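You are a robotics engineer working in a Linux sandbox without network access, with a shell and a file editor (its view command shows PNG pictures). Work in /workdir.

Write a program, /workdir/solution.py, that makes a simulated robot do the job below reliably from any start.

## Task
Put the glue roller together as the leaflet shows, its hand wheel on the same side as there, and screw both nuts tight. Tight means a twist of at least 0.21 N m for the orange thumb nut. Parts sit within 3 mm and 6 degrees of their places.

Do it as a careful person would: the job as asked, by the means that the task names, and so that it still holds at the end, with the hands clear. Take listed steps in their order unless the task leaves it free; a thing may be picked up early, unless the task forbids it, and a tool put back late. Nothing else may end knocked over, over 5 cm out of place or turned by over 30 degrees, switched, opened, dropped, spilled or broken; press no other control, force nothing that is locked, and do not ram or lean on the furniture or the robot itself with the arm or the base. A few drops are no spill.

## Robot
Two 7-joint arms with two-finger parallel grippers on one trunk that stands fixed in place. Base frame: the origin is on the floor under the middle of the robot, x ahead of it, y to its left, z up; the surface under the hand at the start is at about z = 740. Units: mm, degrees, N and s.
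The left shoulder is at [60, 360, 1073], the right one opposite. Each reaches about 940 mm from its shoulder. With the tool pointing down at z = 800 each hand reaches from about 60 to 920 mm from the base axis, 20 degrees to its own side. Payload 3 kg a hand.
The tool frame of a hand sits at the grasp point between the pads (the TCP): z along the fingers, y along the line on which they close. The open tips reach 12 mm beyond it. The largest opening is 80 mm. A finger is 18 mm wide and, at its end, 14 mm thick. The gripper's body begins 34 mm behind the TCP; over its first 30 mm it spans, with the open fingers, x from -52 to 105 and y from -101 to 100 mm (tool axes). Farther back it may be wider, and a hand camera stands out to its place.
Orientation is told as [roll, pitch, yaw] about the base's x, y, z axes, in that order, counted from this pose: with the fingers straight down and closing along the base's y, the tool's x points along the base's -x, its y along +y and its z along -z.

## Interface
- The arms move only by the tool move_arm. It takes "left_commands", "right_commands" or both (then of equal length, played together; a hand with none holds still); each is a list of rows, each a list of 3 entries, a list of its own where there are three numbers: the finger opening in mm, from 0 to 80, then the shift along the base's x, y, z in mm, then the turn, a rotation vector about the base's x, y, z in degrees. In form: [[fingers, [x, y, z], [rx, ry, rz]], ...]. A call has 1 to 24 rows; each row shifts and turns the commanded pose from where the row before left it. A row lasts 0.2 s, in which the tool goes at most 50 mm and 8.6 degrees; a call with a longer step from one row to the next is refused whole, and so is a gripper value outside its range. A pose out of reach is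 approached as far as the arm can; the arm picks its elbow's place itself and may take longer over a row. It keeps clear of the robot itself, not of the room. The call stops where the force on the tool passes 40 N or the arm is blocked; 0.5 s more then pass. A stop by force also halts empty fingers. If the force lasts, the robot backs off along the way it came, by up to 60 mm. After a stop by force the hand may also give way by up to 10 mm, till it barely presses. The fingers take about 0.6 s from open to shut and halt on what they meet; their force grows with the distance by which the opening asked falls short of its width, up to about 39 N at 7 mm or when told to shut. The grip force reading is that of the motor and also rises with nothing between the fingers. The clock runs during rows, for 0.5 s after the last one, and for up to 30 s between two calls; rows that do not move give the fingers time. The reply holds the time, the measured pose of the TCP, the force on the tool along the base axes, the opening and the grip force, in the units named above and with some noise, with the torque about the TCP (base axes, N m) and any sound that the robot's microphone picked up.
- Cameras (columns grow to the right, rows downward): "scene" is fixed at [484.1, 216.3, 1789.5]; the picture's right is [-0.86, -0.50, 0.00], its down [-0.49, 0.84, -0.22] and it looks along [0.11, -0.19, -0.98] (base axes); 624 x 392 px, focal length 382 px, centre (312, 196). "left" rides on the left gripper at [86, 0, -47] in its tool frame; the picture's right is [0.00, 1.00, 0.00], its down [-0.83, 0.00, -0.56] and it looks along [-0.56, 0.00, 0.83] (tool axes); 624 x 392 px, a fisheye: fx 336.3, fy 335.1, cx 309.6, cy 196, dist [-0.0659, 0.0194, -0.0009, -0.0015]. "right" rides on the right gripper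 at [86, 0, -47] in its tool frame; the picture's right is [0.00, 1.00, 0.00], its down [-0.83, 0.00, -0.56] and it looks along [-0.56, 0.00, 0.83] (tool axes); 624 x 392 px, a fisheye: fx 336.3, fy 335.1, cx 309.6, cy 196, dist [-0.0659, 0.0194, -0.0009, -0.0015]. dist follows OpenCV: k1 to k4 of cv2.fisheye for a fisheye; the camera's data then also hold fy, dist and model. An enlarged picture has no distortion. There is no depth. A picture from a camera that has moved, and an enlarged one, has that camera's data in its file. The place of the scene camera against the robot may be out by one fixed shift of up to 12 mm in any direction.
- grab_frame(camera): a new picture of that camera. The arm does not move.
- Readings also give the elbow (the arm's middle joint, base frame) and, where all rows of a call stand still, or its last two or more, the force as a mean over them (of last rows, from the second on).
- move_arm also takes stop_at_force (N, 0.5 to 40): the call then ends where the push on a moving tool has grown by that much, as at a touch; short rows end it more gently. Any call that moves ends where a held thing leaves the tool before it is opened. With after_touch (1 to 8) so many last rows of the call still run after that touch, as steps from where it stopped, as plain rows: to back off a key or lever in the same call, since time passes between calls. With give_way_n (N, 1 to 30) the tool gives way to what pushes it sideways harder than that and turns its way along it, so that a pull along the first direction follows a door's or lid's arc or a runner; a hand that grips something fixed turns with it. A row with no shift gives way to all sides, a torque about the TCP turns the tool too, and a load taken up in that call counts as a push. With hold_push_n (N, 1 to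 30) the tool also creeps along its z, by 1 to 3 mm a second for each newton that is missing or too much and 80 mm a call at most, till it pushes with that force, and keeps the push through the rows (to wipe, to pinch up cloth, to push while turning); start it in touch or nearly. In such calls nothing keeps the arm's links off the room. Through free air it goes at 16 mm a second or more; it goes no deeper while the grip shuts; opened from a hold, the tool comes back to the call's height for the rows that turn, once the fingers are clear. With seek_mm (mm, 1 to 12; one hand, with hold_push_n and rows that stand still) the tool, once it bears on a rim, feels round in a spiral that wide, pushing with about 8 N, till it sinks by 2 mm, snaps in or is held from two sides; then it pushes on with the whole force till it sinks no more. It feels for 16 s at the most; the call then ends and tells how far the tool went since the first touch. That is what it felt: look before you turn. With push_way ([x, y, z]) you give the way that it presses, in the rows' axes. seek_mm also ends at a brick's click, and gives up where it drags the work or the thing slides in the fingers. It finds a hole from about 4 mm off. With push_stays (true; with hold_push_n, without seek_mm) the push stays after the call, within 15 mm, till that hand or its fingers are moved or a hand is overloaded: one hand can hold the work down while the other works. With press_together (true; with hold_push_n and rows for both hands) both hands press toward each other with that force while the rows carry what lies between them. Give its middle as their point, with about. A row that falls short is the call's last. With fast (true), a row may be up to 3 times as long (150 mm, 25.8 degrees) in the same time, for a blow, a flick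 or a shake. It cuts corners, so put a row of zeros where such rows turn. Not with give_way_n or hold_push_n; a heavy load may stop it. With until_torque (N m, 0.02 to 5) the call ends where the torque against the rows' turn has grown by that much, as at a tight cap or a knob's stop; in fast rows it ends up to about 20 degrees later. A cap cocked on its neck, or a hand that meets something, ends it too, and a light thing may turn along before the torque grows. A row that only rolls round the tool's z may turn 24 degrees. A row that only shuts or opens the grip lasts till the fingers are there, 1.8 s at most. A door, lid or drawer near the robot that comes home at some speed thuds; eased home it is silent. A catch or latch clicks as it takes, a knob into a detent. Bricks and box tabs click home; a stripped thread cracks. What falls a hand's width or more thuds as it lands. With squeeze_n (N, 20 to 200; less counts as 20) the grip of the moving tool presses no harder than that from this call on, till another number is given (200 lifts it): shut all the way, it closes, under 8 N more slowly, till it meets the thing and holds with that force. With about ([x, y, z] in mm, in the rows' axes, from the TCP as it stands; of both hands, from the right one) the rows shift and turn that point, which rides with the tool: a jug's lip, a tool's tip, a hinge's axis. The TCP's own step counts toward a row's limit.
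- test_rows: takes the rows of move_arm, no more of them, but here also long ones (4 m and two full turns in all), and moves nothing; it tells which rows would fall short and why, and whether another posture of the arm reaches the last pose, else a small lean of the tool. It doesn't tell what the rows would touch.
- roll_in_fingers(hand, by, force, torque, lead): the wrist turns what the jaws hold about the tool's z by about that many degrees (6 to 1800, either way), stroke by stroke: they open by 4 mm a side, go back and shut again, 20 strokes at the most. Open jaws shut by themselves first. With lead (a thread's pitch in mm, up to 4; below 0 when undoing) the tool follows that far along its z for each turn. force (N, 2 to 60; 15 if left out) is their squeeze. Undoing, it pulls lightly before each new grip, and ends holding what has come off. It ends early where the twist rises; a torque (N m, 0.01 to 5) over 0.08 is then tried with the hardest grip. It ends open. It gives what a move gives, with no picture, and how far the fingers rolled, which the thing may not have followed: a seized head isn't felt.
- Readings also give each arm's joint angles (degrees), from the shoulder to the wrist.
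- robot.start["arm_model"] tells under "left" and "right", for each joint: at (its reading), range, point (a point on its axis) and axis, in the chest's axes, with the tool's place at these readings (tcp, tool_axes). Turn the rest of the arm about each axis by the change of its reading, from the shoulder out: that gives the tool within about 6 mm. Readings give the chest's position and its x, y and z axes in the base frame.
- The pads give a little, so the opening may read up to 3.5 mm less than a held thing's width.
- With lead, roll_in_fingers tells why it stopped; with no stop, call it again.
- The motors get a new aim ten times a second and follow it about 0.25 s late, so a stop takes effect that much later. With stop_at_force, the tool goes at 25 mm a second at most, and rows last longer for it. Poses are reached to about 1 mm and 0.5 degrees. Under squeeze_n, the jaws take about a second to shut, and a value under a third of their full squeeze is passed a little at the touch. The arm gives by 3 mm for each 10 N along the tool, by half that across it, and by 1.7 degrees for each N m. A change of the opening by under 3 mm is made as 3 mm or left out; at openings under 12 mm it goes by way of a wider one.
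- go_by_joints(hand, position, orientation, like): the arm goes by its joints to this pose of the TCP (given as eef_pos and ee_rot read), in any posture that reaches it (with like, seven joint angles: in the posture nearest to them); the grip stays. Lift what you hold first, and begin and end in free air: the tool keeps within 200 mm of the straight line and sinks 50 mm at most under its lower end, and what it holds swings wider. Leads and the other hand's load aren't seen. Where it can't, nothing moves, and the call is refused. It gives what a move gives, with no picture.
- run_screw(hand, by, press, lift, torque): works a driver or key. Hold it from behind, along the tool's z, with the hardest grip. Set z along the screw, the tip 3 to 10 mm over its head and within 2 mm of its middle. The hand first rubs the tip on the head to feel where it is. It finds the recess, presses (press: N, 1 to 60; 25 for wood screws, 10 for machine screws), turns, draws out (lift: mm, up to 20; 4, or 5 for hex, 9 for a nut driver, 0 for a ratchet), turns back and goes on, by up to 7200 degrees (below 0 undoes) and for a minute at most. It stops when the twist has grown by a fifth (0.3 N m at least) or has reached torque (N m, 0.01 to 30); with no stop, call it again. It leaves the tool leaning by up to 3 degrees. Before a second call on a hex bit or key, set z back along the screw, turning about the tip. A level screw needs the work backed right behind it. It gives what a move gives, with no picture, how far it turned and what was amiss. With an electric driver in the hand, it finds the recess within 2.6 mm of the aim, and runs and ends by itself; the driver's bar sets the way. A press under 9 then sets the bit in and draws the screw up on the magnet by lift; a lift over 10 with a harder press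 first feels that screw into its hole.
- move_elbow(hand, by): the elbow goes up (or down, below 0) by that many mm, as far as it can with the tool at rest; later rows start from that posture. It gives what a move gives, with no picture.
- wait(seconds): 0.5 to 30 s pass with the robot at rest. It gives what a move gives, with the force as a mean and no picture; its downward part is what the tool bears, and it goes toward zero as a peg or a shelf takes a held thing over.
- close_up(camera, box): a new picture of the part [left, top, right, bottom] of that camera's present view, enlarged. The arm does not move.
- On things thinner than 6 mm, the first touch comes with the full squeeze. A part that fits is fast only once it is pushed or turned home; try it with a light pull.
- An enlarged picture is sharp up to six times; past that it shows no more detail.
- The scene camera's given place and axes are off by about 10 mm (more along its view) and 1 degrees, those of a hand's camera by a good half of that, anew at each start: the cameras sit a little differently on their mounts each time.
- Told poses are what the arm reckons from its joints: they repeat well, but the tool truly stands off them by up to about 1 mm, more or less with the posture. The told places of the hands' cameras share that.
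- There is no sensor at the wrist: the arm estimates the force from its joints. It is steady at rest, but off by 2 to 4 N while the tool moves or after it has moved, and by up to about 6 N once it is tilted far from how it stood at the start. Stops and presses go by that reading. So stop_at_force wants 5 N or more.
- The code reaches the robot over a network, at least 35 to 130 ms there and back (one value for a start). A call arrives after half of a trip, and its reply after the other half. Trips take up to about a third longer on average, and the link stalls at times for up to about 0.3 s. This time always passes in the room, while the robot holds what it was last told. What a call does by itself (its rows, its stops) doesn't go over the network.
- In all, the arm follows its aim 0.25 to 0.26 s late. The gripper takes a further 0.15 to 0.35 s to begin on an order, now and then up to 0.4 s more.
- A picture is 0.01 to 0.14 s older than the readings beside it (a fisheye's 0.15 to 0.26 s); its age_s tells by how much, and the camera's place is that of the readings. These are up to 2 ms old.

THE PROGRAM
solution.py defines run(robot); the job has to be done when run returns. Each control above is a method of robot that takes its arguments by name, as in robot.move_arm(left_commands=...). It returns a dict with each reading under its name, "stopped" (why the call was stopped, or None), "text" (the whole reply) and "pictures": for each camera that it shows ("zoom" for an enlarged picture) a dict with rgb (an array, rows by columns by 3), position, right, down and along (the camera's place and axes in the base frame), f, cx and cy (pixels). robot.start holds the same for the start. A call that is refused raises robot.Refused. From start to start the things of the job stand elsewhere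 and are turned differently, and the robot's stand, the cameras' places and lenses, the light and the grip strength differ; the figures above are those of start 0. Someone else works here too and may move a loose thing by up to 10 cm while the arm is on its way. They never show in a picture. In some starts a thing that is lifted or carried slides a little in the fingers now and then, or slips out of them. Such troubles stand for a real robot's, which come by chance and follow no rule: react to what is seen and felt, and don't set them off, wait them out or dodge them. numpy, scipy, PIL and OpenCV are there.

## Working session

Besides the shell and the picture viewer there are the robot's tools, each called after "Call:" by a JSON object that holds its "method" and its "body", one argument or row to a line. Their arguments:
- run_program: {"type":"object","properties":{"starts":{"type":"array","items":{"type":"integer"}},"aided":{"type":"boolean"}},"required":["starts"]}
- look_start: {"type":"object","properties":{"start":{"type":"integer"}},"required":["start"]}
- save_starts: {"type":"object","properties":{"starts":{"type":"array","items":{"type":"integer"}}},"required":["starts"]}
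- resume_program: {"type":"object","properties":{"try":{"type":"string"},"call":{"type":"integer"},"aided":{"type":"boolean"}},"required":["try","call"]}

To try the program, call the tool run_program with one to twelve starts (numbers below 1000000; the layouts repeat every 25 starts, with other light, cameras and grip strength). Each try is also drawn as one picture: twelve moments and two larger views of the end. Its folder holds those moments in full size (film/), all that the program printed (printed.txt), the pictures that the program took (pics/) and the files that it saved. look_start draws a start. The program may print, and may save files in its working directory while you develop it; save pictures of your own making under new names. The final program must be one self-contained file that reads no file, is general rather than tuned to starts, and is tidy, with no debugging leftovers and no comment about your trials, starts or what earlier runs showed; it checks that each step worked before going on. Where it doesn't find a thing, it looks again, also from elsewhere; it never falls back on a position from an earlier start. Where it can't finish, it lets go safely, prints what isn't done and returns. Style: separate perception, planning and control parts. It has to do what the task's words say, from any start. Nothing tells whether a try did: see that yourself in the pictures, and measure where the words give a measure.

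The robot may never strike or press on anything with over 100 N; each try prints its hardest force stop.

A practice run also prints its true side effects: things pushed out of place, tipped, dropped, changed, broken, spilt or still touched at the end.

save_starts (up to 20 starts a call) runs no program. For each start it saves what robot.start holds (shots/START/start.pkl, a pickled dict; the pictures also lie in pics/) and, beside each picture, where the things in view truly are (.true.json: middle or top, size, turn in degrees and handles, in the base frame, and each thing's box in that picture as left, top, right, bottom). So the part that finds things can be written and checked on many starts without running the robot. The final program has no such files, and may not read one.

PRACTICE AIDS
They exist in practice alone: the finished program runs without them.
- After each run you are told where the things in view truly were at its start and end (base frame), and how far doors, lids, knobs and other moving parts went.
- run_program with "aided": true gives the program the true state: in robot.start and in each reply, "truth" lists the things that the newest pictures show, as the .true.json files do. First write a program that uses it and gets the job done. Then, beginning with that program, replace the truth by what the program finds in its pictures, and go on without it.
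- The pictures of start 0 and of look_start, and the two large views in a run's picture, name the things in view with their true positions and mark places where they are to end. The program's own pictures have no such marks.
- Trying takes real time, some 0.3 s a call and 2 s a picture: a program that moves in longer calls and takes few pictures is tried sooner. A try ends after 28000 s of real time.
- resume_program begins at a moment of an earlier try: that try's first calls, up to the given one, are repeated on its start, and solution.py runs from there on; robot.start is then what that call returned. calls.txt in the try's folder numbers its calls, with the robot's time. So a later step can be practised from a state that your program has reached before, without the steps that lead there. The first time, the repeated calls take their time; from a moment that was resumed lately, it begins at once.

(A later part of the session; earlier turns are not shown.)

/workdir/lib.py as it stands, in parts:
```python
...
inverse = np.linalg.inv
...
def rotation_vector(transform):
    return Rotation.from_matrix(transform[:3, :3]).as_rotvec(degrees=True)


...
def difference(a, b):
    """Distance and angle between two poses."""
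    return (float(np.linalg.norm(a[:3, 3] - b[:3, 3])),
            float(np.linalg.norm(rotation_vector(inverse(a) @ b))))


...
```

```bash
cd /workdir && cut -c1-200 runs/048_start307/log.txt | head -30; head -12 runs/048_start307/moves.txt | cut -c1-250; echo; awk -F'[][ ]+' '$2>=495 && $2<=545' runs/047_start311/log.txt | cut -c1-230
```

```text
[658 0s r818] STATE surveyed rss 105
[658 0s r818] STATE dragged rss 105
[658 0s r823] slide bridge bar [ 865.3 -223.6  744. ] [ -0. -80.   0.] lean 15 rake
[665 1165s r835] STOPPED move_arm stopped in row 9 (right hand): touch
[666 1167s r837] STOPPED move_arm stopped in row 6 (right hand): touch
[666 1167s r837] lower -> 15.0 left 0.4 F[-1.3  0.5  0.3]
[673 1180s r849] patches gold 952,-329 a10730 | grey 861,-294 a911 | white 852,-277 a309
[673 1180s r849] patches 
[680 1189s r857]   search bridge bar p[1, 2] 0.87 seen 1.00 tint 0.88 [ 866.9 -294.3  743.8] [  -0.1    0.8 -151.2] 
[680 1189s r857] take bridge bar [ 866.9 -294.3  744. ] right w18 tcp[  0.   -4.2 -12. ] lean 20 open 30 cost 2.7+4.7
[685 1199s r864]   best bridge bar p[3] 0.84 seen 1.00 tint 0.93 [ 866.6 -294.8  744.4] [-179.8    0.  -151.2] n1 moved [ 0.4 -0.3 -0.4] [ 0.2 -0.   0. ]
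[689 1205s r868] take -> gap 16.9 F[-1.9  0.8  0.4] M[-0.1 -0.3  0.1] tcp[ -0.4  -3.7 -11.6]
[693 1209s r874]   best bridge bar p[4] 0.74 seen 0.82 tint 0.97 [ 867.  -294.5  783.9] [ 179.7    0.1 -151.3] n1 moved [-0.6  0.4  0. ] [-0.3 -0.   0.1]
[693 1209s r874] pick_up -> gap 16.9 F[-3.1 -0.5  0.4] M[ 0.  -0.4  0.1] tcp[  0.1  -4.  -11.7] [-116.3 -116.1  -20.9] x[-0.9 -0.5 -0. ]
[696 1215s r882]   best bridge bar p[5] 0.76 seen 0.82 tint 0.97 [619.4  62.  899.1] [-180.    -0.1  133.4] n1 moved [0.  0.  0.1] [-0. -0.  0.]
[696 1215s r882]   best frame p[5] 0.76 seen 0.52 tint 0.75 [668.1   8.6 739.4] [ -0.    0.  132.9] n1 moved [-0.2  0.7 -0.6] [-0.   0.  -0.2]
[696 1215s r882] misfit -> [ -0.4  -0.6 -25. ] [ 0.  -0.1 -0.5]
[700 1220s r887]   best bridge bar p[6] 0.73 seen 0.82 tint 0.97 [618.7  61.3 873.7] [179.9  -0.  132.9] n1 moved [0.1 0.1 0.3] [-0.2 -0.   0. ]
[700 1220s r887]   best frame p[6] 0.73 seen 0.39 tint 0.62 [668.2   8.8 739.4] [ -0.    0.1 132.7] n1 moved [ 0.  -0.2 -0.6] [-0.   0.1 -0.2]
[700 1220s r887] misfit -> [0.6 0.7 0.1] [-0.  -0.1 -0.2]
[704 1223s r891]   best bridge bar p[7] 0.70 seen 0.82 tint 0.97 [619.5  61.8 873.6] [180.   -0.1 132.4] n1 moved [0.  0.1 0.1] [-0.1 -0.   0. ]
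[704 1223s r891]   best frame p[7] 0.71 seen 0.40 tint 0.50 [668.    8.6 739.4] [  0.    0.  132.9] n1 moved [ 0.1  0.3 -0.6] [0.  0.  0.2]
[704 1223s r891] misfit -> [-0.5 -0.3  0.4] [-0.  -0.1  0.6]
[708 1226s r895]   best bridge bar p[8] 0.75 seen 0.82 tint 0.97 [619.2  61.9 874.4] [179.5  -0.  132.9] n1 moved [0.  0.1 0.1] [-0.1 -0.   0.1]
[708 1226s r895]   best frame p[8] 0.71 seen 0.40 tint 0.50 [668.    8.8 739.2] [  0.    0.1 132.8] n1 moved [ 0.1 -0.2 -0.8] [ 0.   0.1 -0.1]
[708 1226s r895] misfit -> [-0.1  0.  -0.6] [-0.3  0.3 -0.1]
[708 1226s r895] line_up -> bridge bar lean 20 fall 2.0 open 28 cost 2.3 depth 16.6
[711 1231s r901] lower -> 16.6 left 0.1 F[-1.5  0.  -0.2]
[716 1238s r907]   best frame p[9] 0.73 seen 0.25 tint 0.50 [668.    9.  739.1] [  0.    0.  132.9] n1 moved [ 0.2 -0.1 -0.9] [0.  0.  0.1]
[716 1238s r907]   best bridge bar p[9] 0.97 seen 0.84 tint 0.93 [619.3  61.4 856.6] [ -0.3  -0.1 132.8] n5 moved [-0.6  0.1  0.8] [-0.3 -0.2 -0.1]
659 r 1 [0 0 0] [0 0 0] open 0 {} | at [ 698.   -64.8 1012.9] lag [-0.4  0.1 -0.5] [-0.  -0.1  0.2] F [ 0.4  0.5 -1. ] M [ 0.   0.  -0.1] -0.08 gap 0.0 q [ 15  31  13  84  -7  66 -31] 
660 r 12 [ 172.8 -158.8 -103.7] [  7.9 -14.9 -59.5] open 0 {} | at [ 871.3 -223.6  909.7] lag [0.5 0.  0.5] [ 0.1 -0.  -0.2] F [-1.7  1.4  1. ] M [-0.  -0.2 -0. ] -0.04 gap 0.0 q [11 55 -2 62 -2 48 11] 
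661 r 24 [   0.     0.  -117.3] [-0.  0.  0.] open 0 {'stop_at_force': 12.0} | at [ 871.2 -223.7  792. ] lag [ 0.4 -0.1 14.8] [ 0. -0.  0.] F [-1.7  1.   1.6] M [-0.  -0.1 -0. ] -0.01 gap 0.0 q [11 67 -2 58 -2 40 12] 
662 r 3 [  0.    0.  -14.7] [-0. -0.  0.] open 0 {'stop_at_force': 12.0} | at [ 871.4 -223.5  777.4] lag [0.6 0.1 0.2] [ 0. -0.  0.] F [-1.1 -0.6  1.7] M [ 0.1 -0.1 -0.1] -0.07 gap 0.0 q [11 69 -2 57 -2 40 12] 
663 r 8 [ 0.  0. -7.] [-0. -0. -0.] open 0 {'stop_at_force': 6.0} | at [ 871.6 -223.4  770.1] lag [ 0.8  0.2 -0.1] [ 0. -0. -0.] F [-0.9 -1.1  1.6] M [ 0.2 -0.1 -0.1] -0.05 gap 0.0 q [11 70 -2 56 -2 40 12] 
664 r 2 [ 0.  0. -5.] [-0. -0. -0.] open 0 {'stop_at_force': 6.0} | at [ 871.6 -223.6  765.5] lag [0.8 0.  0.3] [ 0. -0.  0.] F [-1.7 -0.2  0.1] M [ 0.1 -0.2 -0.1] -0.08 gap 0.0 q [11 70 -2 55 -2 39 12] 
665 r 9 [ 0.  0. -8.] [-0. -0. -0.] open 0 {'stop_at_force': 6.0} | at [ 872.  -223.5  762.8] lag [1.2 0.1 5.6] [ 0. -0.  0.] F [-1.4  0.5  1.2] M [-0.  -0.1 -0.1] -0.11 gap 0.0 q [11 71 -2 55 -2 40 12] stopped in row 9 (ri
666 r 6 [-1.2 -0.1 -5.6] [-0. -0. -0.] open 0 {'stop_at_force': 6.0} | at [ 871.5 -223.7  762.8] lag [ 0.7 -0.1  5.6] [ 0. -0.  0.] F [-1.3  0.5  0.3] M [-0.  -0.1 -0.1] -0.1 gap 0.0 q [11 71 -2 55 -2 39 12] stopped in row 6 (ri
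667 r 3 [ 0.   0.  -2.5] [ 0. -0.  0.] open 0 {} | at [ 871.9 -223.6  762.7] lag [0.4 0.1 2.4] [ 0.  -0.1  0. ] F [-1.7  0.1  3.1] M [-0.  -0.1 -0.1] -0.09 gap 0.0 q [11 71 -2 55 -2 39 12] 
668 r 21 [  0. -80.   0.] [ 0. -0.  0.] open 0 {'stop_at_force': 20} | at [ 872.  -302.5  762.8] lag [0.5 1.2 2.5] [0.1 0.  0. ] F [-0.8  2.6  6.5] M [ 0.1 -0.  -0. ] -0.03 gap 0.0 q [ 4 68  0 60 -1 36  5] 
669 r 1 [0 0 0] [0 0 0] open 0 {} | at [ 872.  -302.5  762.8] lag [0.5 1.2 2.5] [0.1 0.  0. ] F [-0.8  2.7  6.7] M [0.1 0.  0. ] 0.0 gap 0.0 q [ 4 68  0 60 -1 36  5] 
670 r 9 [ 0.  0. 40.] [ 0. -0.  0.] open 0 {'stop_at_force': 12.0} | at [ 871.5 -303.4  799.9] lag [ 0.   0.3 -0.4] [ 0. -0.  0.] F [ 0.   0.2 -1.9] M [ 0.1 -0.  -0.1] -0.14 gap 0.0 q [ 4 63  0 64 -1 38  5] 

[496 795s r580] take -> gap 18.4 F[ 0.4 -2.2 -0.6] M[ 0.4 -0.1  0.2] tcp[ 0.3 -8.2 13.4]
[500 798s r584]   best blue cap p[125] 0.76 seen 0.87 tint 1.00 [ 836.7 -239.3  796.3] [  -0.8   -0.3 -157.1] n1 moved [ 0.2 -0.3  0. ] [-0.8 -0.   0.1]
[500 798s r584] pick_up -> gap 18.4 F[ 1.6  0.9 -0.6] M[0.2 0.1 0.1] tcp[ 0.1 -8.1 13.3] [  8.6   8.6 -89.8] x[-0.9 -0.4  0. ]
[504 805s r588]   best blue cap p[126] 0.72 seen 0.87 tint 1.00 [726.9 -83.9 903.5] [ -0.2   0.3 113.5] n1 moved [ 0.  -0.  -0.2] [-0.3 -0.   0.1]
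[504 805s r588]   best frame p[126] 0.76 seen 0.49 tint 0.91 [697.8 -18.2 739.9] [  0.1  -0.1 -66.3] n1 moved [ 0.  -0.  -0.1] [ 0.1 -0.1  0. ]
[504 805s r588] misfit -> [ -0.3  -0.  -39.1] [ 0.3 -0.1  0.3]
[508 809s r592]   best blue cap p[127] 0.74 seen 0.86 tint 1.00 [726.7 -83.5 864.4] [ -0.9   0.  113.9] n1 moved [ 0.  -0.2 -0.2] [-0.6 -0.   0.1]
[508 809s r592]   best frame p[127] 0.77 seen 0.39 tint 1.00 [697.8 -18.1 740.1] [  0.   -0.  -66.3] n1 moved [-0.   0.1  0.1] [ 0.  -0.  -0.1]
[508 809s r592] misfit -> [ 0.2 -0.4  0.2] [-0.1  0.3 -0.3]
[512 812s r595]   best blue cap p[128] 0.74 seen 0.87 tint 1.00 [727.2 -83.9 864.6] [ -0.8   0.  113.5] n1 moved [0.1 0.1 0. ] [-0.5 -0.   0.1]
[512 812s r595]   best frame p[128] 0.77 seen 0.39 tint 1.00 [697.8 -17.9 740.1] [  0.   -0.1 -66.3] n1 moved [-0.2  0.   0.1] [ 0.  -0.1  0. ]
[512 812s r595] misfit -> [-0.6  0.2  0.2] [-0.1  0.3  0.2]
[516 815s r598]   best blue cap p[129] 0.73 seen 0.87 tint 1.00 [726.1 -83.7 865. ] [ -0.3  -0.1 113.4] n1 moved [ 0.  -0.1 -0.2] [-0.7 -0.   0.1]
[516 815s r598]   best frame p[129] 0.76 seen 0.40 tint 1.00 [697.8 -17.9 740. ] [  0.   -0.  -66.3] n1 moved [-0.  0.  0.] [ 0. -0. -0.]
[516 815s r598] misfit -> [ 0.7  0.1 -0.5] [ 0.  -0.4  0.3]
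[520 818s r600]   best blue cap p[130] 0.75 seen 0.86 tint 1.00 [726.7 -84.4 865.2] [ -0.7   0.3 114. ] n1 moved [ 0.1 -0.2 -0.2] [-0.8 -0.   0.1]
[520 818s r600]   best frame p[130] 0.77 seen 0.40 tint 1.00 [697.5 -18.  740.2] [  0.   -0.1 -66.3] n1 moved [-0.  -0.3  0.2] [ 0.  -0.1  0. ]
[520 818s r600] misfit -> [-0.1  0.7 -0.5] [ 0.3 -0.  -0.3]
[524 820s r603]   best blue cap p[131] 0.76 seen 0.86 tint 1.00 [726.5 -83.  864.2] [ -1.    0.  113.9] n1 moved [ 0.1 -0.2 -0.2] [-0.7 -0.   0.1]
[524 820s r603]   best frame p[131] 0.76 seen 0.40 tint 1.00 [697.6 -18.1 740. ] [  0.   -0.  -66.3] n1 moved [0.1 0.1 0. ] [ 0. -0.  0.]
[524 820s r603] misfit -> [ 0.1 -0.7  0.3] [-0.1  0.3 -0.3]
[528 824s r606]   best blue cap p[132] 0.74 seen 0.87 tint 1.00 [727.1 -83.6 864. ] [ -0.8  -0.  113.4] n1 moved [ 0.1 -0.2 -0.2] [-0.8 -0.   0.1]
[528 824s r606]   best frame p[132] 0.77 seen 0.40 tint 1.00 [697.6 -18.  740.1] [  0.   -0.1 -66.3] n1 moved [-0.   0.1  0.1] [ 0.  -0.1  0. ]
[528 824s r606] misfit -> [-0.5 -0.1  0.6] [-0.  -0.1  0.3]
[528 824s r606] line_up -> blue cap lean 11 fall 10.0 open 29 cost 2.4 depth 10.4
[531 828s r609] lower -> 10.4 left 0.2 F[ 0.8  0.3 -0.1]
[537 836s r614]   best frame p[133] 0.66 seen 0.26 tint 0.12 [697.7 -17.9 740.1] [ -0.   -0.  -66.3] n1 moved [-0.1  0.1  0.1] [-0. -0. -0.]
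[537 836s r614]   best blue cap p[133] 0.82 seen 0.95 tint 1.00 [727.  -84.4 843.2] [  0.6   0.1 -66.3] n6 moved [ 0.6  0.  -0.5] [ 0.6  0.1 -0. ]
[537 836s r614] inspect -> blue cap True 0.82
[537 836s r614] STATE step8 rss 303
[537 836s r617] take bridge bar [ 581.2 -411.5  752. ] right w18 tcp[ 0.   0.  12.5] lean 0 open 36 cost 2.2+1.7
[543 850s r624]   best bridge bar p[134] 0.79 seen 1.00 tint 0.80 [ 581.1 -411.4  752.1] [  -0.1    0.2 -168.3] n1 moved [ 0.1 -0.1  0.1] [-0.1  0.2  0. ]
```

```bash
cd /workdir && cat > tmp/lagcor.py <<'E'
import pickle,glob,numpy as np
from lib import *
A=[];B=[];S=[]
for d in sorted(glob.glob('runs/04[67]_*'))+sorted(glob.glob('runs/03[678]_*')):
    try: log=pickle.load(open(d+'/log.pkl','rb'))
    except Exception: continue
    P=log['pictures']
    for p,q in zip(P,P[1:]):
        if p['side']==q['side'] and p['gap']<60 and 0.05<difference(p['aim'],q['aim'])[0]<3 and q['call']-p['call']==4:
            f=lambda p:np.r_[p['read'][:3,3]-p['aim'][:3,3],rotation_vector(p['read']@inverse(p['aim']))]
            A.append(f(p));B.append(f(q));S.append(np.r_[q['aim'][:3,3]-p['aim'][:3,3],rotation_vector(q['aim']@inverse(p['aim']))])
A,B,S=map(np.array,(A,B,S));print(len(A))
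np.set_printoptions(precision=2,suppress=True)
print('mean',A.mean(0),B.mean(0));print('sd',A.std(0),B.std(0),S.std(0))
for i in range(6):
    X=np.c_[A[:,i],S[:,i],np.ones(len(A))];c=np.linalg.lstsq(X,B[:,i],rcond=None)[0]
    print(i,'corr',np.corrcoef(A[:,i],B[:,i])[0,1].round(2),'coef lag,step,1',c,'res',(B[:,i]-X@c).std().round(2),'now',(B[:,i]-A[:,i]).std().round(2))
E
cp tmp/lagcor.py lagcor.py && ./py lagcor.py; rm lagcor.py
```

```text
379
mean [ 0.11  0.02  0.14  0.01 -0.02 -0.  ] [ 0.1   0.    0.15  0.01 -0.01 -0.02]
sd [0.33 0.32 0.32 0.18 0.19 0.18] [0.35 0.3  0.34 0.18 0.17 0.18] [ 0.52  0.56  0.96  0.82  0.55 55.15]
0 corr 0.47 coef lag,step,1 [0.53 0.07 0.05] res 0.31 now 0.35
1 corr 0.32 coef lag,step,1 [ 0.36  0.07 -0.  ] res 0.28 now 0.36
2 corr 0.54 coef lag,step,1 [0.56 0.03 0.09] res 0.29 now 0.32
3 corr 0.46 coef lag,step,1 [ 0.45 -0.    0.  ] res 0.16 now 0.18
4 corr 0.55 coef lag,step,1 [ 0.5 -0.   0. ] res 0.14 now 0.17
5 corr 0.53 coef lag,step,1 [ 0.53  0.   -0.02] res 0.16 now 0.18
```

```bash
cd /workdir && sed -n 155,192p runs/047_start307/log.txt | cut -c1-230; awk '$1>=398 && $1<=410' runs/047_start307/moves.txt | cut -c1-300; grep -n -E "^(404|405|406) " runs/047_start307/calls.txt | cut -c1-600
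```

```text
[394 710s r476] STATE step2 rss 309
[394 710s r476] take steel roller [865.3 337.  768.9] left w44 tcp[9.5 0.  3.5] lean 8 open 62 cost 1.5+1.1
[399 722s r480]   best steel roller p[102] 0.63 seen 1.00 tint 0.67 [851.7 335.4 768.8] [ 0.1  2.5 23.1] n1 moved [-0.2  3.7 -0.6] [0.1 0.2 0.2]
[403 729s r483] take -> gap 43.2 F[-1.3  0.7 -0.7] M[ 0.  -0.3  0.1] tcp[10.7 -0.   3.2]
[405 732s r484] STOPPED move_arm stopped in row 4 (left hand): the held thing left the tool; the commanded pose is now the measured one
[406 733s r485] STOPPED move_arm stopped in row 5 (left hand): touch
[407 735s r485] STOPPED move_arm stopped in row 3 (left hand): touch
Setback: the steel roller did not come up.
[416 753s r492]   search frame p[103] 0.71 seen 0.86 tint 0.80 [667.4   8.  739.8] [  0.1   0.  133. ] 
[420 762s r496]   search frame p[104] 0.74 seen 0.75 tint 0.94 [667.8   7.9 740. ] [  0.1   0.  133.1] 
[423 766s r499]   search frame p[105] 0.78 seen 0.79 tint 0.65 [667.3   8.  740.3] [  0.1   0.  133.2] 
[423 766s r499]   fit frame p[103, 104, 105] 0.74 seen 0.80 tint 0.78 [667.4   8.  740.1] [  0.1   0.  133.2] moved [0.  0.1 0.1] [0.1 0.  0. ]
[423 766s r499] calibrated [  1.   -1.7 -12.4] [0.1 0.3 0.3] sd [0.3 0.1 0.2] [0.  0.1 0.1] cast [6.3 8.8]
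[426 772s r503] patches grey 854,326 a2628 | grey 963,377 a605 | white 875,338 a4872
[426 772s r503] patches 
[433 780s r508]   search steel roller p[107, 108] 0.71 seen 1.00 tint 0.53 [851.4 339.4 767.8] [ 0.   2.4 23.1] 
[433 780s r508] take steel roller [863.3 344.5 769.2] left w44 tcp[9.5 0.  3.5] lean 8 open 62 cost 2.5+1.0
[440 797s r515]   best steel roller p[109] 0.66 seen 1.00 tint 0.70 [851.1 339.6 768.9] [-0.4  2.7 23.1] n1 moved [-0.1  0.2 -0.9] [-0.4  0.2  0. ]
[444 803s r518] take -> gap 43.3 F[-1.4 -0.4  0.1] M[ 0.1 -0.1  0.2] tcp[ 9.4 -0.1  3.3]
[448 808s r522]   best steel roller p[110] 0.66 seen 1.00 tint 0.73 [851.3 340.1 810.2] [-0.5  3.  23. ] n1 moved [ 0.1  0.  -0.9] [-0.   0.3  0.2]
[448 808s r522] pick_up -> gap 43.3 F[ 0.2  1.  -5.8] M[-0.1  0.2  0. ] tcp[ 9.3 -0.2  4.3] [-16.    0.  179.1] x[ 0.9  0.4 -0.1]
[451 814s r526]   best steel roller p[111] 0.25 seen 0.73 tint 0.85 [666.5   8.6 920.2] [  0.1  -2.1 133.4] n1 moved [0.8 0.3 0.3] [-0.  -1.9  0.1]
[451 814s r528]   best steel roller p[111] 0.70 seen 0.73 tint 0.89 [666.8   8.9 910. ] [  0.1   1.5 133.4] n46 moved [ -0.4  -0.5 -10.2] [ 0.   3.6 -0.1]
[451 814s r528]   best frame p[111] 0.70 seen 0.50 tint 0.89 [666.8   8.3 739.8] [  0.1   0.  133.1] n1 moved [ 0.7  0.2 -0.2] [ 0.1  0.  -0. ]
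[451 814s r528] misfit -> [   0.1   -0.5 -104.9] [ 1.1  1.  -0.2]
[454 818s r531]   best steel roller p[112] 0.70 seen 0.73 tint 0.89 [666.7   8.3 919.1] [  0.1   0.2 133. ] n1 moved [-0. -0. -0.] [-0.   0.   0.1]
[454 818s r532]   best frame p[112] 0.68 seen 0.50 tint 0.90 [667.1   8.  739.7] [  0.    0.1 133.1] n1 moved [-0.5 -0.  -0.3] [0.  0.1 0. ]
[454 818s r532] misfit -> [   0.5   -0.3 -114.3] [0.2 0.  0.1]
[458 826s r538]   best steel roller p[113] 0.71 seen 0.73 tint 0.78 [666.3   8.1 804.8] [  0.1   0.5 133. ] n1 moved [-0.1  0.1  0. ] [-0.   0.3  0. ]
[458 826s r538]   best frame p[113] 0.58 seen 0.41 tint 0.64 [667.1   8.2 739.8] [  0.1   0.  133.2] n1 moved [ 0.2 -0.1 -0.2] [0.1 0.  0. ]
[458 826s r538] misfit -> [0.8 0.1 0.1] [0.1 0.1 0.1]
[458 826s r538] line_up -> steel roller lean 12 fall 0.0 open 54 cost 1.0 depth 13.0
[461 832s r542] STOPPED move_arm stopped in row 7 (left hand): touch
[462 833s r543] lower -> 13.0 left 0.1 F[-0.6  1.4  2.2]
[467 840s r548]   best frame p[114] 0.74 seen 0.77 tint 0.83 [667.    7.9 739.7] [  0.1   0.  133.1] n1 moved [-0.2  0.2 -0.3] [ 0.1  0.  -0.1]
[467 840s r549]   best steel roller p[114] 0.74 seen 0.95 tint 0.80 [666.7   7.6 791.5] [ -0.    0.1 132.9] n4 moved [-0.   0.5 -0.2] [-0.2  0.1 -0.2]
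[467 840s r549] inspect -> steel roller True 0.74
[467 840s r549] STATE step3 rss 309
400 l 4 [ -0.7   3.3 -15.5] [0.2 0.5 0.3] open 62 {'stop_at_force': 12.0} | at [861.5 338.6 797.7] lag [ 0.9 -0.5 -0.3] [-0.1  0.1  0.2] F [-1.3  0.6 -0.4] M [-0.2  0.1  0.2] 0.21 gap 61.8 q [  -4   66   11   56  -17   52 -147] 
401 l 5 [  0.    0.1 -21. ] [ 0. -0.  0.] open 62 {'stop_at_force': 12.0} | at [861.6 339.5 776.5] lag [ 1.   0.3 -0.5] [-0.   0.2  0.2] F [ 0.4  0.3 -0.9] M [0.1 0.1 0.2] 0.19 gap 61.8 q [  -4   69   11   54  -17   52 -147] 
402 l 3 [ 0.  0. -4.] [ 0. -0.  0.] open 62 {'stop_at_force': 7.0} | at [861.7 339.5 772.5] lag [ 1.1  0.3 -0.5] [-0.   0.2  0.2] F [ 0.9 -0.1 -1.3] M [0.1 0.1 0.2] 0.16 gap 61.8 q [  -4   70   11   54  -17   51 -147] 
403 l 1 [0 0 0] [0 0 0] open 0 {} | at [861.7 339.6 772.6] lag [ 1.1  0.4 -0.4] [-0.   0.2  0.2] F [-1.3  0.7 -0.7] M [ 0.  -0.3  0.1] 0.11 gap 43.2 q [  -4   70   11   54  -17   51 -147] 
404 l 4 [0. 0. 6.] [ 0. -0.  0.] open 0 {} | at [861.3 339.1 776.9] lag [ 0.7 -0.1 -2.1] [-0.   0.2  0.2] F [-0.7  0.8 -4.6] M [-0.2 -0.   0.1] 0.05 gap 43.2 q [  -4   69   11   54  -17   51 -147] 
405 l 4 [ 0.  0. 34.] [ 0. -0.  0.] open 0 {} | at [861.2 339.2 811.6] lag [ 0.6  0.  -1.4] [-0.   0.2  0.2] F [-0.5 -0.4 -1.5] M [-0.   0.1 -0.1] -0.06 gap 18.7 q [  -5   65   12   57  -17   53 -147] stopped in row 4 (le
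406 l 10 [  0.5   0.4 -39. ] [-0. -0. -0.] open 0 {'stop_at_force': 6.0} | at [861.8 339.1 803.9] lag [ 0.1 -0.5 31.3] [-0. -0.  0.] F [ 0.2  1.2 -0.4] M [-0.2  0.2  0. ] 0.01 gap 0.0 q [  -5   66   12   56  -17   53 -147] stopped in row 5 (le
407 l 8 [ -0.1   0.5 -31.3] [-0. -0. -0.] open 0 {'stop_at_force': 6.0} | at [861.6 339.4 803.9] lag [-0.1 -0.2 31.3] [-0. -0.  0.] F [ 1.1  1.4 -0.8] M [-0.2  0.3  0. ] 0.04 gap 0.0 q [  -5   66   12   57  -17   53 -147] stopped in row 3 (le
408 l 1 [0 0 0] [0 0 0] open 8 {} | at [861.6 339.4 804. ] lag [0.  0.  0.1] [-0.  0. -0.] F [ 0.7  0.9 -0.6] M [-0.1  0.3 -0.1] -0.06 gap 8.1 q [  -5   66   12   57  -17   53 -147] 
409 l 8 [ 0.1 -0.1 40. ] [-0. -0. -0.] open 8 {'stop_at_force': 12.0} | at [861.8 339.5 843.4] lag [ 0.1  0.2 -0.5] [-0. -0.  0.] F [-0.8  0.  -1.3] M [ 0.2 -0.  -0.1] -0.1 gap 8.1 q [  -5   62   12   58  -17   55 -147] 
404:404 730.5 s move_arm
405:405 731.9 s move_arm
406:406 733.4 s move_arm
```

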